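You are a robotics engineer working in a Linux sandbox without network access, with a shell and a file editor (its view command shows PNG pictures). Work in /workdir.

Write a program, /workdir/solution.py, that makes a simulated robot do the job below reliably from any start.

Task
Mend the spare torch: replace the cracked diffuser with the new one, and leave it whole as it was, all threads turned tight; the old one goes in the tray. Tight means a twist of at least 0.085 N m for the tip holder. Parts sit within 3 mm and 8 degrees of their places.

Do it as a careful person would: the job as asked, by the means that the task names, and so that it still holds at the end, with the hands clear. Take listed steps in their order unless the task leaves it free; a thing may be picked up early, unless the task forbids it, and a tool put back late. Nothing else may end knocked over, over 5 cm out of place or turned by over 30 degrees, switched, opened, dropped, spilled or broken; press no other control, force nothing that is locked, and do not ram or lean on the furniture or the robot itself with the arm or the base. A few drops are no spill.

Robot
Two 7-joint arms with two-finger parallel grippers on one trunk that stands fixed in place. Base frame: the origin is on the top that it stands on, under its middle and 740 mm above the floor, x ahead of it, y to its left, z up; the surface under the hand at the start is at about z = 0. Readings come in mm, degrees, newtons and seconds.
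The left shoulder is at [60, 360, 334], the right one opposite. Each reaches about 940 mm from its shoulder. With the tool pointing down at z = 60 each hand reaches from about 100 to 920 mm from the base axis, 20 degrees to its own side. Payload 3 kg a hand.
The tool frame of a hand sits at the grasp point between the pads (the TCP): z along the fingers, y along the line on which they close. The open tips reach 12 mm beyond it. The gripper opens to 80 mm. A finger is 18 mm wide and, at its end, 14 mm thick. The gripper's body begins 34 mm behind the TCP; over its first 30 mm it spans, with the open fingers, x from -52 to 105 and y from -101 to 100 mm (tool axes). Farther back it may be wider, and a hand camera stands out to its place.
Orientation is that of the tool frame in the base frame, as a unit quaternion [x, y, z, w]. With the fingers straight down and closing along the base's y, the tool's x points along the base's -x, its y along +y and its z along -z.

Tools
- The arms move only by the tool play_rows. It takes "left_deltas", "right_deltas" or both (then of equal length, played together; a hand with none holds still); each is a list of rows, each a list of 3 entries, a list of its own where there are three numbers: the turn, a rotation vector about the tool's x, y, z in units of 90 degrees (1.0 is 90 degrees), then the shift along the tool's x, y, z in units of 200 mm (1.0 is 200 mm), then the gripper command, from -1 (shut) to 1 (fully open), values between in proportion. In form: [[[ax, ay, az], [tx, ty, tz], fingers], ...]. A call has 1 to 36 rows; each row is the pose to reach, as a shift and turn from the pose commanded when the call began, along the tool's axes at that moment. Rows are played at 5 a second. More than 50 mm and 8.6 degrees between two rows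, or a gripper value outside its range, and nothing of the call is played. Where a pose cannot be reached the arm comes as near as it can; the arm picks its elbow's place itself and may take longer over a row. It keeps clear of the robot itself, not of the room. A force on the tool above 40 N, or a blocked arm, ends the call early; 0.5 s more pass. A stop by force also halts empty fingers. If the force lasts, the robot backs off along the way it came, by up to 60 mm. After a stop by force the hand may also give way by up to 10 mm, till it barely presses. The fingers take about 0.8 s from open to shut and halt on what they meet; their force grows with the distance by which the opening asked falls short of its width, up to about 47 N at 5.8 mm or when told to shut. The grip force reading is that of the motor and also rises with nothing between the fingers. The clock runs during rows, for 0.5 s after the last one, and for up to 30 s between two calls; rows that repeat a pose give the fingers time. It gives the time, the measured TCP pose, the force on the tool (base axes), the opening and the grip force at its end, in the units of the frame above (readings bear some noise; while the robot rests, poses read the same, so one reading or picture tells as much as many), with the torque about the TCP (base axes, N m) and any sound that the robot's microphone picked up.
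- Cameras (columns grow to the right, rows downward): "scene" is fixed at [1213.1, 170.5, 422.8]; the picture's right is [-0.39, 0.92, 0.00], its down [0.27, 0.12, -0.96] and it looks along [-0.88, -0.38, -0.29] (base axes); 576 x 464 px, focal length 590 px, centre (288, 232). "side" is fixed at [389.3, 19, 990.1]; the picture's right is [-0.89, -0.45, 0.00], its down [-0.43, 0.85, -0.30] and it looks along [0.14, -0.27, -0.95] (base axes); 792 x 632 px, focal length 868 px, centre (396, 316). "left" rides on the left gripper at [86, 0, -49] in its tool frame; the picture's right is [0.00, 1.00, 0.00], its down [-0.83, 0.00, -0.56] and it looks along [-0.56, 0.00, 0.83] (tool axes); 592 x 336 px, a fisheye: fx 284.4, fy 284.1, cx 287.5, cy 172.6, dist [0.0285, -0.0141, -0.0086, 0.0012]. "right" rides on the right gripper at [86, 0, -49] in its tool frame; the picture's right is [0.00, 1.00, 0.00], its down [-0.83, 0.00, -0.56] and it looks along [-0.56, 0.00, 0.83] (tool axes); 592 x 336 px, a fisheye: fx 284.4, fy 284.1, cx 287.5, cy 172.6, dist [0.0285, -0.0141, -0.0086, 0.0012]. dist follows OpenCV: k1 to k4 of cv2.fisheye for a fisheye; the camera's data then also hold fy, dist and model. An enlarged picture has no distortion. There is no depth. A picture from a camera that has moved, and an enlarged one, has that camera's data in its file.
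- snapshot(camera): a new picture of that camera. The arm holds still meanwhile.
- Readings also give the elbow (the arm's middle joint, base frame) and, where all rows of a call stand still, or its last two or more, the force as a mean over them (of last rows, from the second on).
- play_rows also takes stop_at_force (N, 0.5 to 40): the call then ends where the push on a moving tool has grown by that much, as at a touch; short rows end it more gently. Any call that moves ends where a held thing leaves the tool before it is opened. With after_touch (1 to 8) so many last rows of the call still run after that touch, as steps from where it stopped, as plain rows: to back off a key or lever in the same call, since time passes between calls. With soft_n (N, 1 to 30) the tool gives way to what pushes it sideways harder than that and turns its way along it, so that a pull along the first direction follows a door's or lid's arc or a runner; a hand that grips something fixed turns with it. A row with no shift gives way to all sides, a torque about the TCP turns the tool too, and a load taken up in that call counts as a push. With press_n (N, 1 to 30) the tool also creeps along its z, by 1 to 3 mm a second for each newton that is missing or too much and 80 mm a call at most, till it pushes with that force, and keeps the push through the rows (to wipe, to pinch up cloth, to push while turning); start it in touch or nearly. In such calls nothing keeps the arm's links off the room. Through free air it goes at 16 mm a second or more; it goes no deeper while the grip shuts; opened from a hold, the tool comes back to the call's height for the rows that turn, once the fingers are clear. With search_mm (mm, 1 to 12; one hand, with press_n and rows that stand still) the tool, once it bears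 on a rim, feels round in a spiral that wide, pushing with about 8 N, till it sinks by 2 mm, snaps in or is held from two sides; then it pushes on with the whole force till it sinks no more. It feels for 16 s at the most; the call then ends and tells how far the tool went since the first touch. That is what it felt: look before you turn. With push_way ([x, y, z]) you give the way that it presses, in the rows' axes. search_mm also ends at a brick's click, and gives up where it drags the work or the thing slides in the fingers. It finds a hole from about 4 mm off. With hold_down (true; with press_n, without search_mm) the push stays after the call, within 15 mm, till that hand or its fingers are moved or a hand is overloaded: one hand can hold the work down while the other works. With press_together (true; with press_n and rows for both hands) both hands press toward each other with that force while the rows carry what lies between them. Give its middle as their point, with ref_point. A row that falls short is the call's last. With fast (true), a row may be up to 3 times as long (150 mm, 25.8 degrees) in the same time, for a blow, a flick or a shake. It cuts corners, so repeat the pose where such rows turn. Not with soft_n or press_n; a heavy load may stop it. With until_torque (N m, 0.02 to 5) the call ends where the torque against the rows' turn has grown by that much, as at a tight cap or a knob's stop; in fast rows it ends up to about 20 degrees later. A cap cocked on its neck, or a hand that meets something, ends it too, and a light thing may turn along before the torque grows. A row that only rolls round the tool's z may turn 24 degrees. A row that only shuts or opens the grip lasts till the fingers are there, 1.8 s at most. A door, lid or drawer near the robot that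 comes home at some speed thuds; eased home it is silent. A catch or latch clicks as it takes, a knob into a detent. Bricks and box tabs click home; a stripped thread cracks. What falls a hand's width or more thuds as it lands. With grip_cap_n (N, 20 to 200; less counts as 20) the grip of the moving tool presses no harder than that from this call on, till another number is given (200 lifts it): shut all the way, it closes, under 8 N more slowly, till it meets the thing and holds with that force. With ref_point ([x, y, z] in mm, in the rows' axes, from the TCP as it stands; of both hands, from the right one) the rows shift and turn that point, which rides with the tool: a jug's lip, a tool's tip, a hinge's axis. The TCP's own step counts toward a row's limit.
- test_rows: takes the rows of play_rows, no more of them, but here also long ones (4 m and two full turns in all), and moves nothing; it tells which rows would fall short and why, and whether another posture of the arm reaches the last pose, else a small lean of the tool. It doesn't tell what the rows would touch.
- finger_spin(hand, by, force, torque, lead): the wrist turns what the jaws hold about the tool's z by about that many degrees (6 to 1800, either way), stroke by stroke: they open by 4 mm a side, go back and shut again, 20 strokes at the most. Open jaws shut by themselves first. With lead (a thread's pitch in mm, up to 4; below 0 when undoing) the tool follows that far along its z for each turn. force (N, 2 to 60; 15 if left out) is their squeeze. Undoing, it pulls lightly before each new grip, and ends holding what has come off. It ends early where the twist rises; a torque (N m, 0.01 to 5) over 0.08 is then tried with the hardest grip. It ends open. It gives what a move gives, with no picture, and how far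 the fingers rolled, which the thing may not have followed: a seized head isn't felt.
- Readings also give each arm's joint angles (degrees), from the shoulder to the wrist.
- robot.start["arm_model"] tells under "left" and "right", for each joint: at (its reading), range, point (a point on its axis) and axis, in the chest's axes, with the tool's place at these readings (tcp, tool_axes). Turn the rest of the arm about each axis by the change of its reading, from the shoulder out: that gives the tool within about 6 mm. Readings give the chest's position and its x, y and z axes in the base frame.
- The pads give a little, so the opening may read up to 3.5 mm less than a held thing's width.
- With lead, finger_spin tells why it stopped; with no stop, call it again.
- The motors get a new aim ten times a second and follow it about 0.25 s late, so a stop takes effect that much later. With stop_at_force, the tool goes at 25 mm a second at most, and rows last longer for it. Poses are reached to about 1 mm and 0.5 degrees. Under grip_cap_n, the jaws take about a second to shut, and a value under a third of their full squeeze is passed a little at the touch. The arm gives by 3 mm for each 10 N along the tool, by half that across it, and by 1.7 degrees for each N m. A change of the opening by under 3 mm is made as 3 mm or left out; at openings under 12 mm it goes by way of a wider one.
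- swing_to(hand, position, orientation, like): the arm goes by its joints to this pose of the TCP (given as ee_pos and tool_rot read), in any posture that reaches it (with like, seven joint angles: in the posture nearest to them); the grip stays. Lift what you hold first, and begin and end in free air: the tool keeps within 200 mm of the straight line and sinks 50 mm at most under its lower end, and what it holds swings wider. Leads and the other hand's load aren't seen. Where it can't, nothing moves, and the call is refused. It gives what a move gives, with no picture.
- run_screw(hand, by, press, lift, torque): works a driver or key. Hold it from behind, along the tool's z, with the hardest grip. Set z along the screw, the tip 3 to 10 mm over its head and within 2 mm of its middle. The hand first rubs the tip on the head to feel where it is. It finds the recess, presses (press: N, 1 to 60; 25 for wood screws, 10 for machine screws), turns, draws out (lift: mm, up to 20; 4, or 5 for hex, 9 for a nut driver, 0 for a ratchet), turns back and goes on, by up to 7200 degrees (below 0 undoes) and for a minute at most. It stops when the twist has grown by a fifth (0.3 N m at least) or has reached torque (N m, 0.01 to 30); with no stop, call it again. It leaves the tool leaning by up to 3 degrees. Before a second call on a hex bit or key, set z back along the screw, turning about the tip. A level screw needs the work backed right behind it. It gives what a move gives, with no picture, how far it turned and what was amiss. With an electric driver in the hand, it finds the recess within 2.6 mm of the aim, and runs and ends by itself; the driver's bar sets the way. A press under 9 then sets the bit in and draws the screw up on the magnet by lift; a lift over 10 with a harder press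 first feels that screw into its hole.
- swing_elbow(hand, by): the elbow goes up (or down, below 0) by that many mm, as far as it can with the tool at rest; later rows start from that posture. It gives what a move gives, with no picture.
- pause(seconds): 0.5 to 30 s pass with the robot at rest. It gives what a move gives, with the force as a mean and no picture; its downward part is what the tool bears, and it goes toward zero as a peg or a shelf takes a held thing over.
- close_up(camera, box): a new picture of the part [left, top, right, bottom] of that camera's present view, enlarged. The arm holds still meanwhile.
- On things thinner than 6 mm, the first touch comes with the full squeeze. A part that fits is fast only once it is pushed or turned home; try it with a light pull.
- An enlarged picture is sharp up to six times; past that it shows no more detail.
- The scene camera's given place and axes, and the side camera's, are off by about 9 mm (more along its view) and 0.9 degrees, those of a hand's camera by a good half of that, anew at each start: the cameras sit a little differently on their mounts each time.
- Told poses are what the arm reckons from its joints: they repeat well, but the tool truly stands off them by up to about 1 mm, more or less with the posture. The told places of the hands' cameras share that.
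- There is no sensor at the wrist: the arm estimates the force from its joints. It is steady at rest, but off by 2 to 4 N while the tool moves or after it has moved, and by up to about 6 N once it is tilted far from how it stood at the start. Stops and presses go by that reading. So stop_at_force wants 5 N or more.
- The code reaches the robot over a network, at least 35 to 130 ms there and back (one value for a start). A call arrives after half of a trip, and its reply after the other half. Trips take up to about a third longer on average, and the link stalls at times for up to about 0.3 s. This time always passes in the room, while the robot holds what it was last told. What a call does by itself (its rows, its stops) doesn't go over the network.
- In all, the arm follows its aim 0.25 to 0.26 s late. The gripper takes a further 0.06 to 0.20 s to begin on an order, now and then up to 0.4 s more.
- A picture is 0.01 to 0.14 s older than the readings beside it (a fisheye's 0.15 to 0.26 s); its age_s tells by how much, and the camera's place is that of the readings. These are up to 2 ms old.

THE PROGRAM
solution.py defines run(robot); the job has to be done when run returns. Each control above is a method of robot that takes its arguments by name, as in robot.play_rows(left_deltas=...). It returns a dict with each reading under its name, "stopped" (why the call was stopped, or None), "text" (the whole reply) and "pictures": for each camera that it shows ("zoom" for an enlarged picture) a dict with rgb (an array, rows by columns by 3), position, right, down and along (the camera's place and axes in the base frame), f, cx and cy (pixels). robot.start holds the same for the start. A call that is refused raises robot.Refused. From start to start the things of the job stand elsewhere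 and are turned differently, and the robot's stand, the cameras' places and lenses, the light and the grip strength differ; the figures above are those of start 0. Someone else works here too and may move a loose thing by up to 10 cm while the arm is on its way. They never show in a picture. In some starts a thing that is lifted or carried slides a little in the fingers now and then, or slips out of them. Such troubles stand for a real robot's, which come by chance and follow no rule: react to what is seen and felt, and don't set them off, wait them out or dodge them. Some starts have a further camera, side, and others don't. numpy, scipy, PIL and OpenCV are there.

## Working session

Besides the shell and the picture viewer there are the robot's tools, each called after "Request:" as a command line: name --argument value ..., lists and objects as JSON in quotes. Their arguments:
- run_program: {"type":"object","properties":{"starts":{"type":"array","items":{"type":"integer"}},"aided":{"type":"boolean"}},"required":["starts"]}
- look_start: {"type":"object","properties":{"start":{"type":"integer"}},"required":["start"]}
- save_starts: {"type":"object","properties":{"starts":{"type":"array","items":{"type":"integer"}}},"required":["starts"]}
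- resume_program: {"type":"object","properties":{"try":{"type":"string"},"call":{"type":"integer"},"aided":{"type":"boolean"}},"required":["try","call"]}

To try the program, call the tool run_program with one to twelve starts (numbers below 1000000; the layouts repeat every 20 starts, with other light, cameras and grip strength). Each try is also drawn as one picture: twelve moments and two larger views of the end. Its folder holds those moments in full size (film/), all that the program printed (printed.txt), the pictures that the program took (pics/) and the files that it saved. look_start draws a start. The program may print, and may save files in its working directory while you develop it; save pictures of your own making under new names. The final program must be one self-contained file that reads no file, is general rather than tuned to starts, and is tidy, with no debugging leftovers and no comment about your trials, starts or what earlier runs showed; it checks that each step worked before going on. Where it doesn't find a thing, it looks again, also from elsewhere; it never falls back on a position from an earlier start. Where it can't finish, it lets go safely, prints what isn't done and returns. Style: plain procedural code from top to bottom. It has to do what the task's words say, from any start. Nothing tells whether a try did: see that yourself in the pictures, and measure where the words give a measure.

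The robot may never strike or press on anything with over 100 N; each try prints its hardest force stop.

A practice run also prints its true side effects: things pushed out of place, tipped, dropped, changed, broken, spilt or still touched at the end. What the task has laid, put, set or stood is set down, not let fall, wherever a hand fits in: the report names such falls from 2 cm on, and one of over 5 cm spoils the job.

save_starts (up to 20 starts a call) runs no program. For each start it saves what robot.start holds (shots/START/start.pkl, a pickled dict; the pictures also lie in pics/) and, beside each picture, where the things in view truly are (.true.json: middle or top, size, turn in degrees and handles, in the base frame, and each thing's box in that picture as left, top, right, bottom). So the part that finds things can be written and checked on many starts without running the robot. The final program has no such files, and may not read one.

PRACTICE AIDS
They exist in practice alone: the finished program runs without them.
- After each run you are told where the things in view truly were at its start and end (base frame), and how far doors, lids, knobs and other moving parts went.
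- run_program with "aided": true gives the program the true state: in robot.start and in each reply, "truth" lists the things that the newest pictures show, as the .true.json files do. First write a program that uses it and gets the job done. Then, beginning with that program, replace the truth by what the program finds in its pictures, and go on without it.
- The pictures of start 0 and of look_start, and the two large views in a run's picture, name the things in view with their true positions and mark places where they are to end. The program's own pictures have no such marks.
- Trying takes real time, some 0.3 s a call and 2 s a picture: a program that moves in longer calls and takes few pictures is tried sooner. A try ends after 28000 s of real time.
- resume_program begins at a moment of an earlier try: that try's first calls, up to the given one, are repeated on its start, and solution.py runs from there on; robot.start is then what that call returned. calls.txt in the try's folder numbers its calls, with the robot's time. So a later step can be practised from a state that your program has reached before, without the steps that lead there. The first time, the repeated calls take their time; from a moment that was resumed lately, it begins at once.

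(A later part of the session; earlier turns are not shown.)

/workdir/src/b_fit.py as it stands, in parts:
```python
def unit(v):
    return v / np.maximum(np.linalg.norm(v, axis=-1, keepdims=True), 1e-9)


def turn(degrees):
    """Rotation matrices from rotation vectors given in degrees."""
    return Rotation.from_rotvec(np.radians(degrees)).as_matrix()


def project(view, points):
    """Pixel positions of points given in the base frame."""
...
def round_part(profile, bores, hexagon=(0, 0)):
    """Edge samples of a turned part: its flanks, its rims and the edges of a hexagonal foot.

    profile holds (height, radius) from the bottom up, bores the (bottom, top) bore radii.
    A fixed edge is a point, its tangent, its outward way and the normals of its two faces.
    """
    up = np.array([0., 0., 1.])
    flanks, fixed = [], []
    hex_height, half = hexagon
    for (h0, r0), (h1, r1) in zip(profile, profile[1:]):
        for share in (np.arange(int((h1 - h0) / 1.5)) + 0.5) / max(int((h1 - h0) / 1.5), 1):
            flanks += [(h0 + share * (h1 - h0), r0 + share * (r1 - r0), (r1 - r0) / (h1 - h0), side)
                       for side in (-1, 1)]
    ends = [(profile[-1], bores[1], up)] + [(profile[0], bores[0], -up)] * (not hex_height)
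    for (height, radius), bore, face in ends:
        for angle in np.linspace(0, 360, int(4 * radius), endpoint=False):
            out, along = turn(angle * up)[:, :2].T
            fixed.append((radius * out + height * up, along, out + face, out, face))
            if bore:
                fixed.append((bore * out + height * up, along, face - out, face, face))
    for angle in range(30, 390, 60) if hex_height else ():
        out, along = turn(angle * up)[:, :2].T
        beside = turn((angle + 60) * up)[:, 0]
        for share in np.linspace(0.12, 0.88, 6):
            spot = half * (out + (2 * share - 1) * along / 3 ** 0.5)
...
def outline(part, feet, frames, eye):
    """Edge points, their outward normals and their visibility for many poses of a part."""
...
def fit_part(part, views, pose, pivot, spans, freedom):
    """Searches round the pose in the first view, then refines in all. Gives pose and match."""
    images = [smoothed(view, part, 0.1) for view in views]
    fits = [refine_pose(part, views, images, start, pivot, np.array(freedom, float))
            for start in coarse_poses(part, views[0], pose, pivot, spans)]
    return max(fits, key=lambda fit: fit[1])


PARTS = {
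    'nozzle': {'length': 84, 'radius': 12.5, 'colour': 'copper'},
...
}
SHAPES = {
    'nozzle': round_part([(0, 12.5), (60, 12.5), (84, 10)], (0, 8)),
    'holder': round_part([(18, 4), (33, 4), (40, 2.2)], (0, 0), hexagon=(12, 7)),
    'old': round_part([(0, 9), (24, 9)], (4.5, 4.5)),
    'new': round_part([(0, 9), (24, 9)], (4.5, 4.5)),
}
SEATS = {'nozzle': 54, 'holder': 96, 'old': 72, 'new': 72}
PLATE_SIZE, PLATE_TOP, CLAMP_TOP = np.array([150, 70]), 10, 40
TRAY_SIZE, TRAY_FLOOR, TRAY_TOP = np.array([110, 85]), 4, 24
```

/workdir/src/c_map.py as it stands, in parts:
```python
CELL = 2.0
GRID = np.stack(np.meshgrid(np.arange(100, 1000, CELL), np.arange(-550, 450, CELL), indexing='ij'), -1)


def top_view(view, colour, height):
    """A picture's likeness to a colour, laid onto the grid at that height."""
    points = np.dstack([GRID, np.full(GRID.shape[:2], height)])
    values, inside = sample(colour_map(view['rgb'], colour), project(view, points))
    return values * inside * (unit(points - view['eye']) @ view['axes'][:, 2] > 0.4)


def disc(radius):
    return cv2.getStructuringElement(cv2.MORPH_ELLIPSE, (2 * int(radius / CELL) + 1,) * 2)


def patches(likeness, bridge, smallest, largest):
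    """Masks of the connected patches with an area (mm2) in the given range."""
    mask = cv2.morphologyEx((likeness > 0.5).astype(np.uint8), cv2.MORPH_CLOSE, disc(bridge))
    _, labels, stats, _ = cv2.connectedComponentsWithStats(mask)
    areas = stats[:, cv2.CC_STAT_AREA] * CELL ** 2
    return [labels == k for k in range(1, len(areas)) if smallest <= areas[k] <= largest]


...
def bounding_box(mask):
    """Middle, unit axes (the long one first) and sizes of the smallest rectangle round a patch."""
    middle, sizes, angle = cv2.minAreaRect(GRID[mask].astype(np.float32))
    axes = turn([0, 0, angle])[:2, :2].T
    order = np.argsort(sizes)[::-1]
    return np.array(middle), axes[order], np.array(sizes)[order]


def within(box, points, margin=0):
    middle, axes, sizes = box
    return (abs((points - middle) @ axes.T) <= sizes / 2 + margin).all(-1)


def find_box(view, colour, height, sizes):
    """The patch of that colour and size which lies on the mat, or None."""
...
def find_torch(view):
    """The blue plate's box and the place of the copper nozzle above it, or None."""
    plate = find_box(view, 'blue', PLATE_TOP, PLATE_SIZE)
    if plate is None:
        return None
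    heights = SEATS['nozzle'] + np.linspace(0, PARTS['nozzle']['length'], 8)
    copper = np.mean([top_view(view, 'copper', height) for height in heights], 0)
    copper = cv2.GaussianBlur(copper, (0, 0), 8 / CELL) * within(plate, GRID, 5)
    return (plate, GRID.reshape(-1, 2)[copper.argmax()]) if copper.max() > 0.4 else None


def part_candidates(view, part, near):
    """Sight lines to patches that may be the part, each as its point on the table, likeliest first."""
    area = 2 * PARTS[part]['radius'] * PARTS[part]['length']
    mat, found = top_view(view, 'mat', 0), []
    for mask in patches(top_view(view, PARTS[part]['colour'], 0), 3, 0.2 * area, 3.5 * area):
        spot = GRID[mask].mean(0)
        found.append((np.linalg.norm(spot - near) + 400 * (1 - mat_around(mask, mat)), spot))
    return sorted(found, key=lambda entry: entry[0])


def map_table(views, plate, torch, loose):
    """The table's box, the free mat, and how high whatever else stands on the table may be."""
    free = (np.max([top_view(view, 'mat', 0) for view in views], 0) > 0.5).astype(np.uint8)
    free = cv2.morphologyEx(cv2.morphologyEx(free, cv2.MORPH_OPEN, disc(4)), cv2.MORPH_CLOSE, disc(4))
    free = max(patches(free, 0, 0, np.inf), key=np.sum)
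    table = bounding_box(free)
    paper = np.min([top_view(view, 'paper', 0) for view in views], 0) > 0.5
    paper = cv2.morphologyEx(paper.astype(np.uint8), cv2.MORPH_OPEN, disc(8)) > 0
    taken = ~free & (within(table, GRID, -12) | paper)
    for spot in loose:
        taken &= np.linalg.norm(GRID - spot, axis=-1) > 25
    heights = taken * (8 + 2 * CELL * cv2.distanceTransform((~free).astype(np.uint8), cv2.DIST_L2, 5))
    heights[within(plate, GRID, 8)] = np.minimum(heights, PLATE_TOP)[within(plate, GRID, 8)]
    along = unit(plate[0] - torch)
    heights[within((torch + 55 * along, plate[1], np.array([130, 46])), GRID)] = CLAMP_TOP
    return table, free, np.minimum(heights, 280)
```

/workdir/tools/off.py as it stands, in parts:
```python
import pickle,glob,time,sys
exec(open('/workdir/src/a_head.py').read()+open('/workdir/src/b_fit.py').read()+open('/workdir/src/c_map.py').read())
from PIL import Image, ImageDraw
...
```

```bash
cd /workdir && python - <<'E'
s=open('src/b_fit.py').read()
s=s.replace("""    ends = [(profile[-1], bores[1], up)] + [(profile[0], bores[0], -up)] * (not hex_height)
    for (height, radius), bore, face in ends:
        for angle in np.linspace(0, 360, int(4 * radius), endpoint=False):
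""","""    for (height, radius), bore, face in zip((profile[0], profile[-1]), bores, (-up, up)):
        for angle in np.linspace(0, 360, 0 if bore is None else int(4 * radius), endpoint=False):
""")
s=s.replace("bores the (bottom, top) bore radii.","bores the bore radii of the bottom and\n    top faces (None: no such face), hexagon the foot's height and half its width across flats.")
s=s[:s.index("PARTS = {")]
s+='''SHAPES = {
    'nozzle': round_part([(0, 12.5), (60, 12.5), (84, 10)], (11, 8)),
    'mouth': round_part([(82, 10.2), (84, 10)], (None, 8)),
    'holder': round_part([(18, 4), (33, 4), (40, 2.2)], (None, 0), hexagon=(12, 7)),
    'old': round_part([(0, 9), (24, 9)], (4.5, 4.5)),
    'new': round_part([(0, 9), (24, 9)], (4.5, 4.5)),
}
'''
open('src/b_fit.py','w').write(s)
s=open('src/c_map.py').read()
s=s.replace("SEATS['nozzle']","PARTS['nozzle']['seat']")
a=s.index('def map_table')
s=s[:a]+'''def map_table(views, plate, torch, tray):
    """The free mat, and how high the things on the table may be, the tray and loose parts aside."""
    free = (np.max([top_view(view, 'mat', 0) for view in views], 0) > 0.5).astype(np.uint8)
    free = cv2.morphologyEx(cv2.morphologyEx(free, cv2.MORPH_OPEN, disc(4)), cv2.MORPH_CLOSE, disc(4))
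    free = max(patches(free, 0, 0, np.inf), key=np.sum)
    paper = np.min([top_view(view, 'paper', 0) for view in views], 0) > 0.5
    paper = cv2.morphologyEx(paper.astype(np.uint8), cv2.MORPH_OPEN, disc(8)) > 0
    taken = ~free & (within(bounding_box(free), GRID, -12) | paper) & ~within(tray, GRID, 12)
    taken = np.any(patches(taken, 0, 900, np.inf), 0)
    heights = taken * np.minimum(8 + 2 * distance_to(free), 280)
    on_plate = within(plate, GRID, 8)
    heights[on_plate] = np.minimum(heights[on_plate], PLATE_TOP)
    heights[within((torch + 60 * unit(plate[0] - torch), plate[1], CLAMP_SIZE), GRID)] = CLAMP_TOP
    return free, heights.astype(np.float32)
'''
s=s.replace('def patches(','''def distance_to(mask):
    return CELL * cv2.distanceTransform((~mask).astype(np.uint8), cv2.DIST_L2, 5)


def patches(''')
s=s.replace("""CELL = 2.0
GRID = np.stack(np.meshgrid(np.arange(100, 1000, CELL), np.arange(-550, 450, CELL), indexing='ij'), -1)


""","")
open('src/c_map.py','w').write(s)
E
cat > src/a_head.py <<'E'
"""Replaces the cracked diffuser of the spare torch, with the left arm and its hand camera.

Lengths are in mm, angles in degrees. A part's pose is (foot, frame): the middle of its bottom
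face, and its axes with z from foot to top. The hand's attitude is (yaw, tilt): it points down at
tilt 0, and a positive tilt raises the camera's side.
"""
import itertools

import cv2
import numpy as np
from scipy.optimize import least_squares
from scipy.spatial.transform import Rotation

# seat: the foot's height on the torch; rest: the same before it is screwed or pushed home;
# over: the top of what it goes over; grips: where it is held, above its foot, standing and lying.
PARTS = {
    'nozzle': {'name': 'gas nozzle', 'length': 84, 'radius': 12.5, 'colour': 'copper',
               'seat': 54, 'rest': 59, 'over': 136, 'grips': (59, 50), 'squeeze': 200},
    'holder': {'name': 'tip holder', 'length': 40, 'radius': 8, 'colour': 'copper',
               'seat': 96, 'rest': 101, 'over': 104, 'grips': (14, 9), 'squeeze': 200},
    'old': {'name': 'cracked diffuser', 'length': 24, 'radius': 9, 'colour': 'brown',
            'seat': 72, 'rest': 72, 'over': 104, 'grips': (21, 12), 'squeeze': 30},
    'new': {'name': 'new diffuser', 'length': 24, 'radius': 9, 'colour': 'white',
            'seat': 72, 'rest': 72, 'over': 104, 'grips': (21, 13), 'squeeze': 30},
}
PARTS['mouth'] = PARTS['nozzle']
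THREAD_LEAD = 1.25
PLATE_SIZE, PLATE_TOP = np.array([160, 75]), 10
CLAMP_SIZE, CLAMP_TOP = np.array([140, 46]), 40
TRAY_SIZE, TRAY_FLOOR, TRAY_TOP = np.array([110, 85]), 4, 24

# The hand camera's nominal place and axes (right, down, along), and the hand's boxes, in tool axes.
CAMERA_PLACE = np.array([86., 0, -49])
CAMERA_AXES = np.array([[0, 1, 0], [-0.8276, 0, -0.5613], [-0.5613, 0, 0.8276]]).T
HAND_BOXES = [((-26, 26), (-101, 101), (-65, -34)), ((-33, 33), (-103, 103), (-105, -65)),
              ((-52, -26), (-17, 17), (-64, -34)), ((62, 105), (-22, 22), (-80, -34)),
              ((26, 62), (-10, 10), (-80, -60)), ((-45, 45), (-45, 45), (-260, -105))]

CELL = 2.0
GRID = np.stack(np.meshgrid(np.arange(100, 1000, CELL), np.arange(-550, 450, CELL), indexing='ij'), -1)
UP = np.array([0., 0., 1.])
GOOD_MATCH = 0.55

arm = {}    # the left hand: its last readings, the opening asked, what it holds and how
world = {}  # the camera's correction, the table's map and the last known pose of each thing


class Setback(Exception):
    """A step did not go as planned; the job goes on from what is seen next."""


class Unfinished(Exception):
    """The job cannot be carried on."""


E
cat > src/d_arm.py <<'E'


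def attitude(yaw, tilt=0):
    return turn(yaw * UP) @ np.diag([-1., 1, -1]) @ turn([0, tilt, 0])


def note(reply):
    """Takes the readings from a reply, and notices when the held part has gone."""
    frame = Rotation.from_quat(reply['left_tool_rot']).as_matrix()
    joints = reply['left_joint angles']
    rough = joints[6] - joints[0] - joints[2]
    yaw = np.degrees(np.arctan2(-frame[0, 1], frame[1, 1]))
    arm.update(place=np.array(reply['left_ee_pos'], float), frame=frame, gap=reply['left_opening'],
               yaw=rough + (yaw - rough + 180) % 360 - 180,
               tilt=np.degrees(np.arctan2(frame[2, 0], -frame[2, 2])))
    if arm['holds'] and arm['gap'] < 3:
        part, arm['holds'] = arm['holds'], None
        world['poses'][part] = (arm['place'] * [1, 1, 0], np.eye(3))
        world['dropped'] = part
        raise Setback(f"the {PARTS[part]['name']} slipped out of the fingers")
    return reply


def row(rotation=(0, 0, 0), shift=(0, 0, 0)):
    return [[float(a) / 90 for a in rotation], [float(a) / 200 for a in shift], arm['opening'] / 40 - 1]


def play(robot, rows, **options):
    return note(robot.play_rows(left_deltas=rows, **options))


def set_fingers(robot, opening, **options):
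    arm['opening'] = float(opening)
    play(robot, [row()] * 2, **options)


def path_rows(place, yaw, tilt, shares):
    """Rows that go these shares of the way from the hand's pose to the given one."""
    rows = []
    for share in shares:
        frame = attitude(arm['yaw'] + share * (yaw - arm['yaw']), arm['tilt'] + share * (tilt - arm['tilt']))
        rotation = Rotation.from_matrix(arm['frame'].T @ frame).as_rotvec(degrees=True)
        rows.append(row(rotation, share * (place - arm['place']) @ arm['frame']))
    return rows


def move(robot, place, yaw=None, tilt=None, step=30, **options):
    """Goes straight to the pose. With stop_at_force it tells whether a touch ended the move."""
    yaw = arm['yaw'] if yaw is None else yaw
    tilt = round(arm['tilt'] / 4) * 4 if tilt is None else tilt
    while True:
        count = int(max(np.linalg.norm(place - arm['place']) / step,
                        (abs(yaw - arm['yaw']) + abs(tilt - arm['tilt'])) / 6.5)) + 1
        shares = np.arange(1, min(count, 26) + 1) / count
        goal = arm['place'] + shares[-1] * (place - arm['place'])
        reply = play(robot, path_rows(place, yaw, tilt, [*shares, shares[-1]]), **options)
        if reply['stopped'] and 'stop_at_force' in options:
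            return True
        if reply['stopped'] or np.linalg.norm(goal - arm['place']) > 10:
            raise Setback('the hand did not get where it was sent')
        if count <= 26:
            return False


def box_points(box, gap):
    """Points on the faces of a box."""
    ranges = [np.linspace(low, high, int((high - low) / gap) + 2) for low, high in box]
    points = np.array(list(itertools.product(*ranges)))
    return points[((points == points.min(0)) | (points == points.max(0))).any(1)]


def hand_points(opening):
    half = opening / 2
    finger = np.vstack([box_points(((-9, 9), (half, half + 14), (-10, 12)), 6),
                        box_points(((-10, 10), (half + 10, half + 30), (-34, -16)), 8)])
    return np.vstack([finger, finger * [1, -1, 1]] + [box_points(box, 10) for box in HAND_BOXES])


def obstacles(without=None, torch=True):
    """Height maps of all that is in the way, widened by 0, 4, ... 20 mm."""
    heights = world['heights'].copy()
    if world['tray'] is not None:
        heights[within(world['tray'], GRID)] = TRAY_TOP
        heights[within(world['tray'], GRID, -5)] = TRAY_FLOOR
    posts = [(world['torch'], 14, PARTS['holder']['over'])] if torch else []
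    for part, pose in world['poses'].items():
        if pose is not None and part not in (without, arm['holds']) and (torch or not on_torch(pose)):
            radius, axis = PARTS[part]['radius'], pose[1][:, 2]
            for point in pose[0] + np.linspace(0, PARTS[part]['length'], 6)[:, None] * axis:
                posts.append((point[:2], radius + 1, point[2] + radius * np.hypot(*axis[:2])))
    for spot, radius, top in posts:
        near = np.linalg.norm(GRID - spot, axis=-1) <= radius
        heights[near] = np.maximum(heights[near], top)
    return np.array([cv2.dilate(heights + (heights > 0) * np.float32(margin / 2), disc(margin))
                     for margin in range(0, 21, 4)])


def clearance(maps, points):
    """How far (up to 20 mm) the points keep from the obstacles; below 0, how deep they cut in."""
    i, j = np.clip(((points[:, :2] - GRID[0, 0]) / CELL).round().astype(int), 0, np.array(GRID.shape[:2]) - 1).T
    depths = (maps[:, i, j] - points[:, 2]).max(1)
    return -depths[0] if depths[0] > 0 else 4.0 * ((depths <= 0).sum() - 1)


def yaw_choices(place, first=0, every=15):
    """The yaws first + n * every that the wrist can take above this place, the easiest first."""
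    middle = -np.degrees(np.arctan2(360 - place[1], place[0] - 60))
    yaws = first % every + np.arange(-360, 360, every)
    return sorted(yaws[abs(yaws - middle) <= 145], key=lambda yaw: abs(yaw + 90))


def travel(robot, place, yaw, tilt=0):
    """Goes up, across and down to the pose, as high as the things on the way ask for."""
    maps, points = obstacles(), hand_points(arm['gap'])
    if arm['holds']:
        foot, frame = arm['grip']
        size = (-PARTS[arm['holds']]['radius'], PARTS[arm['holds']]['radius'])
        points = np.vstack([points, foot + box_points((size, size, (-22, 20)), 8) @ frame.T])
    start = arm['place']
    for height in np.arange(max(start[2], place[2]), 520, 10):
        sweep = [points @ attitude(arm['yaw'] + share * (yaw - arm['yaw']),
                                   arm['tilt'] + share * (tilt - arm['tilt'])).T
                 + [*(start + share * (place - start))[:2], height] for share in np.linspace(0, 1, 25)]
        if clearance(maps, np.vstack(sweep)) >= 8:
            break
    if height > start[2] + 3:
        move(robot, np.array([*start[:2], height]), step=20)
    move(robot, np.array([*place[:2], height]), yaw, tilt)
    if height > place[2] + 1:
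        move(robot, place, yaw, tilt, step=20)


def as_view(picture):
    """A picture with its camera's place and axes, corrected for how the camera really sits."""
    axes = np.array([picture['right'], picture['down'], picture['along']], float).T
    tool, mount = axes @ CAMERA_AXES.T, world['mount']
    return {'rgb': picture['rgb'], 'tool': tool, 'axes': turn(tool @ mount[3:]) @ axes,
            'eye': arm['place'] + tool @ (CAMERA_PLACE + mount[:3]),
            'focal': np.array([picture['f'], picture.get('fy', picture['f'])]),
            'centre': np.array([picture['cx'], picture['cy']]),
            'dist': picture['dist'] if picture.get('model') == 'fisheye' else None}


def snapshot(robot):
    note(robot.pause(seconds=0.5))
    return as_view(robot.snapshot(camera='left')['pictures']['left'])


def close_up(robot, point, reach):
    """An enlarged picture of what lies within reach of the point."""
    note(robot.pause(seconds=0.5))
    right, down, along = (arm['frame'] @ CAMERA_AXES).T
    wide = as_view({**robot.start['pictures']['left'], 'right': right, 'down': down, 'along': along})
    half = wide['focal'][0] * reach / np.linalg.norm(point - wide['eye'])
    size = np.array(wide['rgb'].shape[1::-1])
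    middle = np.clip(project(wide, point), 10, size - 10)
    box = [*np.maximum(middle - half, 0), *np.minimum(middle + half, size)]
    view = as_view(robot.close_up(camera='left', box=[float(edge) for edge in box])['pictures']['zoom'])
    view['pixels_per_mm'] = view['focal'][0] / ((point - view['eye']) @ view['axes'][:, 2])
    return view
E
cat > src/e_look.py <<'E'


def park_right_arm(robot):
    """Draws the right hand back and up, out of the left arm's way."""
    frame = Rotation.from_quat(robot.start['right_tool_rot']).as_matrix()
    shift = (np.array([330, -400, 480]) - robot.start['right_ee_pos']) @ frame
    count = int(np.linalg.norm(shift) / 35) + 1
    robot.play_rows(right_deltas=[[[0, 0, 0], (shift * k / count / 200).tolist(), 1] for k in range(1, count + 1)])


def look_for_torch(robot):
    """Looks over the table from high up, from one place after another, till the torch shows."""
    for x, y, yaw in ((450, 80, -90), (450, -80, -90), (620, 60, -90), (400, 200, 0), (500, -200, 0)):
        move(robot, np.array([x, y, 350.]), yaw, 0)
        found = find_torch(snapshot(robot))
        if found:
            world['plate'], world['torch'] = found
            return
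    raise Unfinished('the torch was not found')


def calibrate_camera(robot):
    """Sights the nozzle's mouth from several poses, and solves for the camera's mount and the torch."""
    length, seat = PARTS['nozzle']['length'], PARTS['nozzle']['seat']
    sightings = []
    for yaw, aside, height in ((-90, 0, 250), (-180, 0, 170), (-90, 0, 170), (0, 0, 170),
                               (-90, 40, 180), (-90, -40, 180), (-135, 0, 200), (-45, 0, 200)):
        foot = np.array([*world['torch'], seat])
        move(robot, foot + [aside, 0, height - seat], yaw, 0)
        span = 18 if sightings else 27
        view = close_up(robot, foot + length * UP, span + 14)
        (foot, frame), match = fit_part('mouth', [view], (foot, np.eye(3)), foot + length * UP,
                                        (span, span, 13.5, 0, 0, 0), (1, 1, 1, 1, 1, 0))
        if match > 0.75:
            top = foot + length * frame[:, 2]
            sightings.append((arm['place'], view['tool'], (top - view['eye']) @ view['tool'], frame[:, 2] @ view['tool']))
            world['torch'] = top[:2] if len(sightings) == 1 else world['torch']
        if len(sightings) == 6:
            break
    if len(sightings) < 5:
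        raise Unfinished('the nozzle could not be measured')

    def misses(guess):
        shift, skew, top = guess[:3], turn(guess[3:6]), [*guess[6:], seat + length]
        return np.concatenate([[*(place + tool @ (CAMERA_PLACE + shift + skew @ ray) - top), *(57 * tool @ skew @ axis)[:2]]
                               for place, tool, ray, axis in sightings] + [0.1 * guess[3:6]])

    solved = least_squares(misses, [0, 0, 0, 0, 0, 0, *world['torch']], loss='soft_l1', f_scale=0.5)
    if np.median(abs(solved.fun)) > 0.6:
        raise Unfinished('the sightings of the nozzle do not agree')
    world['mount'], world['torch'] = solved.x[:6], solved.x[6:]
    for part in ('nozzle', 'holder', 'old'):
        world['poses'][part] = (np.array([*world['torch'], PARTS[part]['seat']]), np.eye(3))


def overviews(robot, around):
    """Wide pictures of the table, each from another side."""
    for x, y, yaw in ((-30, 110, -90), (120, -20, -90), (-110, 0, 0), (60, 60, -180), (-120, -60, -90)):
        move(robot, np.array([*arm['place'][:2], max(arm['place'][2], 250)]))
        move(robot, np.array([around[0] + x, around[1] + y, 330]), yaw, 0)
        yield snapshot(robot)


def survey(robot):
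    """Maps the table, and finds the tray and the likeliest place of the new diffuser."""
    views = []
    for view in overviews(robot, world['torch']):
        views.append(view)
        world['plate'] = find_box(view, 'blue', PLATE_TOP, PLATE_SIZE) or world['plate']
        world['tray'] = find_box(view, 'red', 0.7 * TRAY_TOP, TRAY_SIZE) or world['tray']
        if len(views) > 1 and world['tray']:
            break
    else:
        raise Unfinished('the tray was not found')
    world['free'], world['heights'] = map_table(views, world['plate'], world['torch'], world['tray'])
    found = sorted((entry for view in views for entry in part_candidates(view, 'new', world['torch'])),
                   key=lambda entry: entry[0])
    if found:
        world['poses']['new'] = (np.array([*found[0][1], 0]), np.eye(3))


def on_torch(pose):
    return pose[0][2] > 45 and np.linalg.norm(pose[0][:2] - world['torch']) < 12


def standing(pose):
    return pose[1][2, 2] > 0.94


def middle_of(part, pose):
    return pose[0] + PARTS[part]['length'] / 2 * pose[1][:, 2]


def floor_at(spot):
    if within(world['tray'], spot, -3):
        return TRAY_FLOOR
    return PLATE_TOP if within(world['plate'], spot) else 0


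def look_on_torch(robot, part):
    """The part's pose if it is on the torch, else None."""
    facts, spin = PARTS[part], part == 'holder'
    pose = (np.array([*world['torch'], facts['seat'] + 4.5]), np.eye(3))
    arm['opening'] = 2 * facts['radius'] + 18
    travel(robot, np.array([*world['torch'], 175 if part == 'nozzle' else 160]), -90)
    centre = middle_of(part, pose) + 15 * UP * (part == 'nozzle')
    view = close_up(robot, centre, 0.35 * facts['length'] + 16)
    upright, match = fit_part(part, [view], pose, centre, (0, 0, 7.5, 0, 0, 30 * spin), (0.1, 0.1, 1, 0, 0, spin))
    if match < 0.75:
        pose = (pose[0] + 6 * UP, pose[1])
        askew, other = fit_part(part, [view], pose, centre, (3, 3, 13.5, 8, 8, 30 * spin), (1, 1, 1, 1, 1, spin))
        if other > max(match + 0.1, GOOD_MATCH) and on_torch(askew) and askew[0][2] > facts['seat'] - 2:
            return askew
    return upright if match > GOOD_MATCH and upright[0][2] > facts['seat'] - 2 else None


def look_on_table(robot, part, spot):
    """The part's pose if it stands or lies near that spot, else None."""
    facts, spin, floor = PARTS[part], part == 'holder', floor_at(spot)
    arm['opening'] = 2 * facts['radius'] + 18
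    above, yaws = np.array([*spot, 165]), yaw_choices(spot)
    travel(robot, above, yaws[0])
    pose = (np.array([*spot, floor]), np.eye(3))
    centre = middle_of(part, pose)
    view = close_up(robot, centre, 0.4 * facts['length'] + 32)
    upright, match = fit_part(part, [view], pose, centre, (18, 18, 0, 0, 0, 30 * spin), (1, 1, 0, 0, 0, spin))
    if match > 0.7:
        return upright
    centre = np.array([*spot, floor + facts['radius']])
    frame = turn([0, -90, 0])
    pose = (centre - facts['length'] / 2 * frame[:, 2], frame)
    lying, other = fit_part(part, [view], pose, centre, (0, 15, 15, 180, 0, 0), (0.1, 1, 1, 1, 0.3, spin))
    if match > max(other, GOOD_MATCH):
        return upright
    if other < 0.3:
        return None
    centre = middle_of(part, lying)
    travel(robot, np.array([*centre[:2], 165]), yaws[0] + 90)
    views = [close_up(robot, centre, 0.5 * facts['length'] + 15), view]
    lying, match = fit_part(part, views, lying, centre, (4.5, 3, 3, 0, 16, 30 * spin), (1, 1, 1, 1, 1, spin))
    return lying if match > GOOD_MATCH - 0.1 else None


def sightings_of(robot, part):
    """Looks for the part: where it was last, then at all that resembles it from several sides."""
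    last = world['poses'][part]
    near = world['torch'] if last is None else middle_of(part, last)[:2]
    by_torch = np.linalg.norm(near - world['torch']) < 30
    if last is not None:
        yield look_on_torch(robot, part) if by_torch else look_on_table(robot, part, near)
    world['poses'][part] = None
    known = [middle_of(other, pose)[:2] for other, pose in world['poses'].items()
             if pose is not None and not on_torch(pose)]
    for view in overviews(robot, world['torch']):
        spots = [spot for rank, spot in part_candidates(view, part, near) if rank < 650
                 and all(np.linalg.norm(spot - other) > 15 for other in known)]
        for spot in spots[:3]:
            yield look_on_table(robot, part, spot)
    yield look_on_torch(robot, part)


def locate(robot, part):
    for pose in sightings_of(robot, part):
        if pose is not None:
            world['poses'][part] = pose
            return pose
    raise Unfinished(f"the {PARTS[part]['name']} was not found")


def look_in_hand(robot):
    """Measures how the held part sits in the fingers, and tells how far its foot has moved."""
    part, (foot, frame) = arm['holds'], arm['grip']
    length, spin = PARTS[part]['length'], part == 'holder'
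    view = close_up(robot, arm['place'] + arm['frame'] @ (foot + min(0.4 * length, 30) * frame[:, 2]), 0.4 * length + 22)
    tool, place = view['tool'], arm['place']
    pose = (place + tool @ foot, tool @ frame)
    slide = min(0.55 * length, 27)
    best, match = fit_part(part, [view], pose, place, (0, 1.5, slide, 0, 0, 30 * spin), (0.1, 1, 1, 0.2, 0, spin))
    if match < 0.8:
        turned, other = fit_part(part, [view], pose, place, (4.5, 0, slide, 0, 32, 16 * spin), (1, 1, 1, 0.3, 1, spin))
        if other > match + 0.08:
            best, match = turned, other
    if match < 0.4:
        return np.inf
    arm['grip'] = ((best[0] - place) @ tool, tool.T @ best[1])
    return np.linalg.norm(arm['grip'][0] - foot)
E
sed -i 's/        spot = GRID\[mask\].mean(0)/        spot = GRID[mask].mean(0)\n        spot += (view["eye"][:2] - spot) * PARTS[part]["length"] \/ 3 \/ view["eye"][2]/; s/"eye"/'"'eye'"'/g; s/"length"/'"'length'"'/g' src/c_map.py
sed -i 's/Sight lines to patches that may be the part, each as its point on the table, likeliest first./Patches that may be the part, each as (rank, spot on the table), the likeliest first./' src/c_map.py; grep -n "eye" src/c_map.py
```

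```text
5:    return values * inside * (unit(points - view['eye']) @ view['axes'][:, 2] > 0.4)
70:        spot += (view['eye'][:2] - spot) * PARTS[part]['length'] / 3 / view['eye'][2]
```

```bash
cd /workdir && python - <<'E'
s=open('src/d_arm.py').read()
s=s.replace("""    tilt = round(arm['tilt'] / 4) * 4 if tilt is None else tilt
""","""    tilt = arm['tilt asked'] = arm['tilt asked'] if tilt is None else tilt
""")
s=s.replace("        world['dropped'] = part\n","")
s=s.replace('''def box_points(''','''def lower(robot, place, beyond, step):
    """Feels its way down to so far beyond the place, and tells how far above the place it ended."""
    move(robot, place - beyond * UP, step=step, stop_at_force=7)
    if arm['place'][2] > place[2] + 4:
        move(robot, arm['place'] + 6 * UP)
        move(robot, place - beyond * UP, step=2, stop_at_force=8)
    return arm['place'][2] - place[2]


def reachable(robot, place, yaw, tilt):
    """Whether a leaning hand gets to the pose; one that points straight down does."""
    if abs(tilt) < 12:
        return True
    rows = path_rows(place, yaw, tilt, np.linspace(0.1, 1, 10))
    return 'fall short' not in robot.test_rows(left_deltas=rows)['text']


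def box_points(''')
open('src/d_arm.py','w').write(s)
E
cat > src/f_job.py <<'E'


def held_pose():
    foot, frame = arm['grip']
    return arm['place'] + arm['frame'] @ foot, arm['frame'] @ frame


def lean_in_hand(axis):
    """The hand's tilt that stands a part with this axis (in tool axes) upright."""
    return np.degrees(np.arctan2(axis[0], -axis[2]))


def grasp_choices(part, pose):
    """Ways to take the part, each as (cost, place, yaw, tilt, pose)."""
    facts, (foot, frame) = PARTS[part], pose
    if standing(pose):
        place = foot + facts['grips'][0] * frame[:, 2]
        flats = np.degrees(np.arctan2(frame[1, 0], frame[0, 0]))
        yaws = yaw_choices(place, flats, 60) if part == 'holder' else yaw_choices(place)
        return [(0.02 * abs(yaw + 90), place, yaw, 0, pose) for yaw in yaws]
    choices, ends = [], [pose]
    if part in ('old', 'new'):
        ends.append((foot + facts['length'] * frame[:, 2], frame * [-1, 1, -1]))
    for foot, frame in ends:
        axis = frame[:, 2]
        for tilt in (0,) if part == 'old' else (40, 30, 20, -20, -10, 0):
            place = foot + facts['grips'][1] * axis
            fingers = 12 * np.cos(np.radians(tilt)) + 9 * abs(np.sin(np.radians(tilt)))
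            place[2] = max(place[2], floor_at(place[:2]) + fingers + 1.5)
            heading = np.degrees(np.arctan2(axis[1], axis[0])) + 180 * (tilt <= 0)
            for yaw in yaw_choices(place, heading, 360):
                lean = lean_in_hand(axis @ attitude(yaw, tilt))
                choices.append((0.2 * abs(lean), place, yaw, tilt, (foot, frame)))
    return choices


def reach_for(robot, part, pose):
    """Brings the open fingers round the part, with a last look on the way. Gives the part's pose."""
    for _ in range(4):
        maps, plans = obstacles(without=part, torch=not on_torch(pose)), []
        for spare in (18, 10):
            opening = 2 * PARTS[part]['radius'] + spare
            points = hand_points(opening)
            for cost, place, yaw, tilt, end in grasp_choices(part, pose):
                room = clearance(maps, points @ attitude(yaw, tilt).T + place)
                plans.append((cost - min(room, 16) + 30 * (room < 0) - 0.7 * spare, opening, place, yaw, tilt, end))
        plans.sort(key=lambda plan: plan[0])
        plan = next((plan for plan in plans[:12] if reachable(robot, *plan[2:5])), None)
        if plan is None:
            raise Unfinished(f"the {PARTS[part]['name']} is out of reach")
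        _, arm['opening'], place, yaw, tilt, pose = plan
        top = max(pose[0][2], pose[0][2] + PARTS[part]['length'] * pose[1][2, 2]) + 25 * (not standing(pose))
        travel(robot, np.array([*place[:2], top + 28]), yaw, tilt)
        if on_torch(pose):
            break
        seen = look_again(robot, part, pose)
        moved, pose = np.linalg.norm(middle_of(part, seen) - middle_of(part, pose)), seen
        world['poses'][part] = pose
        if moved < 1.2:
            break
    if lower(robot, place, 0, 4) > 4:
        raise Setback(f"the fingers met something on the way to the {PARTS[part]['name']}")
    return pose


def take_hold(robot, part, pose):
    """Shuts the fingers on the part, checks its width, and notes how it sits between them."""
    facts = PARTS[part]
    set_fingers(robot, 0, grip_cap_n=facts['squeeze'])
    if not -4.5 < arm['gap'] - 2 * facts['radius'] < 1.5:
        raise Setback(f"the fingers did not close on the {facts['name']}")
    foot, axis = (pose[0] - arm['place']) @ arm['frame'], pose[1][:, 2] @ arm['frame']
    arm['grip'] = (foot * [1, 0, 1], turn([0, 180 - lean_in_hand(axis), 0]))
    arm['holds'] = part


def release(robot):
    """Eases the push, opens the fingers and rises clear of the part."""
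    part, pose = arm['holds'], held_pose()
    arm['holds'], world['poses'][part] = None, pose
    play(robot, [row(shift=1.5 * UP @ arm['frame'])])
    set_fingers(robot, arm['gap'] + 16)
    move(robot, np.array([*arm['place'][:2], max(arm['place'][2], pose[0][2] + PARTS[part]['length']) + 25]), step=8)


def unscrew(robot):
    """Turns the tip holder till it is off its thread and still held."""
    for _ in range(6):
        reply = note(robot.finger_spin(hand='left', by=-1800, force=30, lead=-THREAD_LEAD))
        if 'come off' in str(reply['stopped']):
            return np.array([*world['torch'], arm['place'][2] - PARTS['holder']['grips'][0]]), np.eye(3)
    raise Setback('the tip holder did not come off its thread')


def pick_up(robot, part, pose):
    """Takes the part from where it is, and lifts it clear."""
    pose = reach_for(robot, part, pose)
    if part == 'holder' and on_torch(pose):
        pose = unscrew(robot)
    take_hold(robot, part, pose)
    rise = max(PARTS[part]['over'] + 28 - pose[0][2], 10) if on_torch(pose) else 28
    move(robot, arm['place'] + rise * UP, step=6)
    look_in_hand(robot)


def parking_spot(part):
    """Free mat near the torch, with room for the hand to work round this part and the others."""
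    room = distance_to(~world['free'])
    from_torch = np.linalg.norm(GRID - world['torch'], axis=-1)
    score = np.minimum(room, 75) - 0.25 * from_torch - 500 * ((room < 35) | (from_torch < 80))
    others = [(middle_of(other, pose)[:2], 145 if 'nozzle' in (part, other) else 80)
              for other, pose in world['poses'].items() if other != part and pose is not None and not on_torch(pose)]
    others += [(world['tray'][0], 145)] + [(spot, 60) for spot in world['blocked']]
    for spot, distance in others:
        score -= 2 * np.maximum(distance - np.linalg.norm(GRID - spot, axis=-1), 0)
    return GRID.reshape(-1, 2)[score.argmax()]


def tray_middle(robot):
    """Looks at the tray from above, and follows it if it has been moved."""
    for height in (130, 300, 130, 380, 130):
        spot = world['tray'][0]
        travel(robot, np.array([*spot, height]), yaw_choices(spot)[0])
        tray = find_box(snapshot(robot), 'red', 0.7 * TRAY_TOP, TRAY_SIZE)
        world['tray'] = tray or world['tray']
        if tray and np.linalg.norm(tray[0] - spot) < 12:
            return tray[0]
    raise Unfinished('the tray was not found again')


def plan_set_down(spot):
    """The hand's pose that rests the held part squarely on the spot, as far as the hand has room."""
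    part, (foot, frame) = arm['holds'], arm['grip']
    radius, length = PARTS[part]['radius'], PARTS[part]['length']
    rim = radius * turn(np.arange(0, 360, 30)[:, None] * UP)[:, :, 0]
    body = foot + np.vstack([rim, rim + length * UP]) @ frame.T
    points = hand_points(arm['gap'] + 16)
    lean = (lean_in_hand(frame[:, 2]) + 45) % 90 - 45
    for tilt in np.linspace(lean * (abs(lean) > 2), 0, 4):
        part_depth, hand_depth = (-(cloud @ attitude(0, tilt)[2]).min() for cloud in (body, points))
        if hand_depth < part_depth + 1.5:
            break
    maps, plans = obstacles(), []
    for yaw in yaw_choices(spot):
        frame = attitude(yaw, tilt)
        place = np.array([*(spot - (frame @ body.mean(0))[:2]), floor_at(spot) + max(part_depth, hand_depth)])
        room = clearance(maps, points @ frame.T + place + 1.5 * UP * (floor_at(spot) > 0) + 0.1 * UP)
        plans.append((0.02 * abs(yaw + 90) - min(room, 16), place, yaw))
    return (*min(plans, key=lambda plan: plan[0])[1:], tilt)


def set_down(robot, spot):
    """Carries the held part to the spot, lowers it till it rests there, and lets go."""
    for _ in range(4):
        place, yaw, tilt = plan_set_down(spot)
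        travel(robot, place + 28 * UP, yaw, tilt)
        if look_in_hand(robot) < 2:
            break
    if lower(robot, place, 6, 2) > 5 and look_in_hand(robot) + held_pose()[0][2] > floor_at(spot) + 18:
        world['blocked'].append(spot)
        raise Setback('something is in the way of setting the part down')
    release(robot)


def plan_insertion(robot):
    """The hand's pose that holds the part upright where it first rests on the torch."""
    facts, (foot, frame) = PARTS[arm['holds']], arm['grip']
    lean = lean_in_hand(frame[:, 2])
    tilt = lean * (abs(lean) > 1.5)
    maps, points, plans = obstacles(torch=False), hand_points(arm['gap'] + 16), []
    for yaw in yaw_choices(world['torch']):
        place = np.array([*world['torch'], facts['rest']]) - attitude(yaw, tilt) @ foot
        room = clearance(maps, points @ attitude(yaw, tilt).T + place)
        easiest = -90 if tilt < 25 else 15
        plans.append((0.05 * abs(yaw - easiest) - min(room, 16) + 30 * (room < 0), place, yaw))
    for _, place, yaw in sorted(plans, key=lambda plan: plan[0]):
        if reachable(robot, place, yaw, tilt):
            return place, yaw, tilt
    raise Unfinished(f"the {facts['name']} cannot be held upright over the torch")


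def insert(robot):
    """Carries the held part over the torch and lowers it till it rests on its axis."""
    part = arm['holds']
    facts = PARTS[part]
    depth = facts['over'] - facts['rest']
    for _ in range(4):
        place, yaw, tilt = plan_insertion(robot)
        travel(robot, place + (depth + 28) * UP, yaw, tilt)
        if look_in_hand(robot) < 1:
            break
    move(robot, place + (depth + 6) * UP, yaw, tilt, step=8)
    for attempt in range(4):
        move(robot, place - 3 * UP, yaw, tilt, step=2 if part == 'nozzle' else 1.5, stop_at_force=7)
        if arm['place'][2] < place[2] + 2 and (attempt or part != 'holder'):
            break
        play(robot, [row()] * 3, press_n=8, search_mm=4, push_way=(-UP @ arm['frame']).tolist())
        place[:2] = arm['place'][:2]
        if arm['place'][2] < place[2] + 2:
            break
    look_in_hand(robot)
    foot = held_pose()[0]
    if foot[2] > facts['rest'] + (2 if part == 'holder' else 8) or np.linalg.norm(foot[:2] - world['torch']) > 4:
        raise Setback(f"the {facts['name']} did not go onto the torch")


def push_home(robot):
    """Pushes the held nozzle straight down till it snaps into its seat."""
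    depth = min(held_pose()[0][2] - PARTS['nozzle']['seat'], 6) + 3
    play(robot, [row(shift=(0, 0, d)) for d in (*np.linspace(1, depth, 8), depth, depth, depth - 3)])


def screw_down(robot):
    """Turns the tip holder down its thread till it bears on the diffuser."""
    if arm['holds']:
        world['poses']['holder'], arm['holds'] = held_pose(), None
    for _ in range(3):
        if note(robot.finger_spin(hand='left', by=1800, force=30, lead=THREAD_LEAD, torque=0.15))['stopped']:
            break
    set_fingers(robot, 32)
    move(robot, arm['place'] + 45 * UP, step=8)


def tighten(robot, pose):
    """Turns the seated tip holder by its flats till its corners pry the jaws apart.

    That takes well over the twist asked for, and the capped grip keeps it from stripping the thread.
    """
    reach_for(robot, 'holder', pose)
    set_fingers(robot, 0, grip_cap_n=40)
    narrowest, tight = arm['gap'], False
    for _ in range(22):
        play(robot, [row(rotation=(0, 0, 4))] * 2)
        narrowest = min(narrowest, arm['gap'])
        tight = 12 < narrowest < 14.3 and arm['gap'] > narrowest + 0.5
        if tight:
            break
    set_fingers(robot, 32)
    move(robot, arm['place'] + 45 * UP, step=8)
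    return tight


def recover(robot, setback):
    """After a setback: opens fingers that hold nothing, and rises clear."""
    print(f'Setback: {setback}.')
    try:
        note(robot.pause(seconds=1))
        if arm['holds']:
            move(robot, arm['place'] + 30 * UP, step=6)
            look_in_hand(robot)
            return
    except Setback as further:
        print(f'Setback: {further}.')
    if not arm['holds']:
        set_fingers(robot, max(arm['gap'] + 16, 32))
        play(robot, [row(shift=d * UP @ arm['frame']) for d in range(6, 37, 6)])


def take_off(robot, part):
    """Gets the part off the torch: the cracked diffuser into the tray, the others onto the mat."""
    for _ in range(10):
        try:
            if not arm['holds']:
                pose = locate(robot, part)
                in_tray = within(world['tray'], middle_of(part, pose)[:2], -6)
                if not on_torch(pose) and (in_tray or part != 'old'):
                    return
                pick_up(robot, part, pose)
            set_down(robot, tray_middle(robot) if part == 'old' else parking_spot(part))
        except Setback as setback:
            recover(robot, setback)
    raise Unfinished(f"the {PARTS[part]['name']} could not be taken off and set down")


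def put_on(robot, part):
    """Gets the part onto the torch and home: the diffuser seated, the holder tight, the nozzle snapped."""
    facts, tight, stuck = PARTS[part], False, 0
    for _ in range(14):
        try:
            if not arm['holds']:
                pose = locate(robot, part)
                height = pose[0][2] if on_torch(pose) and pose[1][2, 2] > 0.99 else np.inf
                if height < facts['seat'] + 1.2:
                    if tight or part != 'holder':
                        return
                    tight = tighten(robot, pose)
                    continue
                if part != 'new' and height < facts['rest'] + 2.5 and stuck < 2:
                    stuck += 1
                    take_hold(robot, part, reach_for(robot, part, pose))
                else:
                    stuck, tight = 0, False
                    pick_up(robot, part, pose)
                    insert(robot)
            else:
                insert(robot)
            square = abs(arm['tilt asked']) < 4 and abs(arm['grip'][0][2] - facts['grips'][0]) < 4
            if part == 'holder' and square:
                screw_down(robot)
                continue
            if part == 'nozzle' and square:
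                push_home(robot)
            release(robot)
        except Setback as setback:
            recover(robot, setback)
    raise Unfinished(f"the {facts['name']} could not be put on")


def stand_clear(robot):
    """Sets down whatever is still held, and lifts the open hand well above the work."""
    for _ in range(3):
        try:
            if arm['holds']:
                set_down(robot, parking_spot(arm['holds']))
            set_fingers(robot, max(arm['gap'] + 16, 32) if arm['gap'] < 60 else 80)
            move(robot, np.array([*arm['place'][:2], max(arm['place'][2], 300)]), step=15)
            return
        except Setback as setback:
            recover(robot, setback)


def run(robot):
    arm.update({'holds': None, 'grip': None, 'opening': 80.0, 'tilt asked': 0})
    world.update(mount=np.zeros(6), tray=None, poses=dict.fromkeys(('nozzle', 'holder', 'old', 'new')), blocked=[])
    note(robot.start)
    steps = [('find the torch', look_for_torch), ('measure the torch', calibrate_camera), ('survey the table', survey),
             ('find the new diffuser', locate, 'new'),
             ('pull off the gas nozzle', take_off, 'nozzle'), ('unscrew the tip holder', take_off, 'holder'),
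             ('lay the cracked diffuser in the tray', take_off, 'old'), ('seat the new diffuser', put_on, 'new'),
             ('screw the tip holder tight', put_on, 'holder'), ('snap the gas nozzle on', put_on, 'nozzle')]
    try:
        park_right_arm(robot)
        while steps:
            _, action, *parts = steps[0]
            action(robot, *parts)
            steps.pop(0)
    except (Unfinished, Setback, robot.Refused) as trouble:
        print(f'Stopped: {trouble}.')
    try:
        stand_clear(robot)
    except robot.Refused as trouble:
        print(f'The hand could not be drawn back: {trouble}')
    print('Not done: ' + ', '.join(step[0] for step in steps) + '.' if steps else 'The torch is mended.')
E
python - <<'E'
s=open('/workdir/src/e_look.py').read()
s=s.replace('''def sightings_of(''','''def look_again(robot, part, pose):
    """The part's pose on the table, measured anew from close by."""
    centre = middle_of(part, pose)
    view = close_up(robot, centre + 15 * UP * (part == 'nozzle' and standing(pose)), 0.4 * PARTS[part]['length'] + 18)
    if standing(pose):
        pose, match = fit_part(part, [view], pose, centre, (6, 6, 0, 0, 0, 0), (1, 1, 0, 0, 0, part == 'holder'))
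    else:
        match = fit_part(part, [view], pose, centre, (0,) * 6, (0.1,) * 6)[1] + 0.15
    if match < GOOD_MATCH:
        raise Setback(f"the {PARTS[part]['name']} is no longer where it was")
    return pose


def sightings_of(''')
open('/workdir/src/e_look.py','w').write(s)
E
cat > tools/dev_tail.py <<'E'


# ---------------- development hooks ----------------
import pickle, time as _time, traceback
np.set_printoptions(precision=2, suppress=True, linewidth=220)
_log=open('log.txt','w'); _n={'pic':0,'call':0,'t':0,'truth':{}}
def _say(*a): print(*a,file=_log,flush=True)
class _Proxy:
    def __init__(s,r): s._r=r; s.start=r.start; s.Refused=r.Refused
    def __getattr__(s,name):
        f=getattr(s._r,name)
        def call(**kw):
            if '_HOOK' in globals(): _HOOK(s._r,name,kw)
            r=f(**kw); _n['call']+=1
            for t in r.get('truth',[]): _n['truth'][t['name']]=t
            o={k:v for k,v in kw.items() if 'deltas' not in k and k not in('hand','box','camera')}
            extra=[l for l in r['text'].split('\n') if l and not l.startswith(('left_','right_','t:','chest','left joints allow','stops so far','stopped in','right joints allow'))]
            if 'left_ee_pos' in r and name!='pause':
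                R=Rotation.from_quat(r['left_tool_rot']).as_matrix(); _n['t']=r['t']
                _say(f"  #{_n['call']} {name} t={r['t']} p={r['left_ee_pos']} yaw={np.degrees(np.arctan2(-R[0,1],R[1,1])):.1f} z={R[:2,2]*57.3} F={r['left_wrist_force']} Tz={r['left_wrist_torque'][2]} o={r['left_opening']} g={r['left_finger_force']} q={np.array(r['left_joint angles']).round().astype(int).tolist()}",o or '',str(r['stopped'] or '')[:110],[e[:160] for e in extra] or '')
            elif name=='test_rows': _say('  test',r['text'][:400].replace('\n',' | '))
            elif name=='pause' and extra: _say('  pause',extra)
            return r
        return call
def _trace(name):
    f=globals()[name]
    def g(*a,**k):
        _say(f"> {name}",[x for x in a[1:] if isinstance(x,str)],f"t={_n['t']} call={_n['call']}")
        r=f(*a,**k)
        if name in('locate',): _say('< locate',a[1],r[0],r[1][:,2])
        if name=='look_in_hand': _say('< in hand',arm['grip'][0],'lean %.1f moved %.1f'%(lean_in_hand(arm['grip'][1][:,2]),r))
        if name=='calibrate_camera': _say('< mount',world['mount'],world['torch'])
        if name=='tighten': _say('< tight',r)
        if name=='survey': pickle.dump(world,open('world.pkl','wb'))
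        return r
    globals()[name]=g
for _f in 'locate look_in_hand calibrate_camera survey pick_up set_down insert push_home screw_down tighten recover take_off put_on release'.split(): _trace(_f)
_fit=fit_part
def fit_part(part,views,pose,pivot,spans,freedom):
    t=_time.process_time(); r=_fit(part,views,pose,pivot,spans,freedom); _n['pic']+=1
    v=views[0]; im=v['rgb'].copy(); P,N,vis=outline(part,r[0][0][None],r[0][1][None],v['eye'])
    for u in project(v,P[0][vis[0]]):
        if abs(u).max()<5000: cv2.circle(im,(int(u[0]*16),int(u[1]*16)),24,(0,255,255),-1,cv2.LINE_AA,4)
    cv2.imwrite(f"f{_n['pic']:03d}_{part}.jpg",im[...,::-1])
    pickle.dump((part,[{**w,'rgb':cv2.imencode('.png',w['rgb'])[1]} for w in views],pose,pivot,spans,freedom,r),open(f"f{_n['pic']:03d}_{part}.pkl",'wb'))
    _say(f"   fit{_n['pic']:03d} {part} {tuple(spans)} -> {r[0][0]} ax {r[0][1][:2,2]*57.3} spin {np.degrees(np.arctan2(r[0][1][1,0],r[0][1][0,0]))%60:.1f} match {r[1]:.2f} ({_time.process_time()-t:.1f}s)")
    return r
_snap=snapshot
def snapshot(robot):
    v=_snap(robot); _n['pic']+=1; pickle.dump(v,open(f"f{_n['pic']:03d}_wide.pkl",'wb')); cv2.imwrite(f"f{_n['pic']:03d}_wide.jpg",v['rgb'][...,::-1]); _say(f"   wide{_n['pic']:03d}"); return v
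_run=run
def run(robot):
    try: _run(_Proxy(robot))
    except Exception: _say(traceback.format_exc()); raise
E
cat > tools/build.sh <<'E'
#!/bin/bash
cd /workdir; cat src/a_head.py src/b_fit.py <(printf '\n\n') src/c_map.py src/d_arm.py src/e_look.py src/f_job.py > clean.py
if [ "$1" = clean ]; then cp clean.py solution.py; else cat clean.py tools/dev_tail.py "$@" > solution.py; fi
python -m py_compile solution.py && wc -l clean.py
E
chmod +x tools/build.sh; tools/build.sh; python -m pyflakes clean.py 2>/dev/null | head
```

```text
1065 clean.py
```

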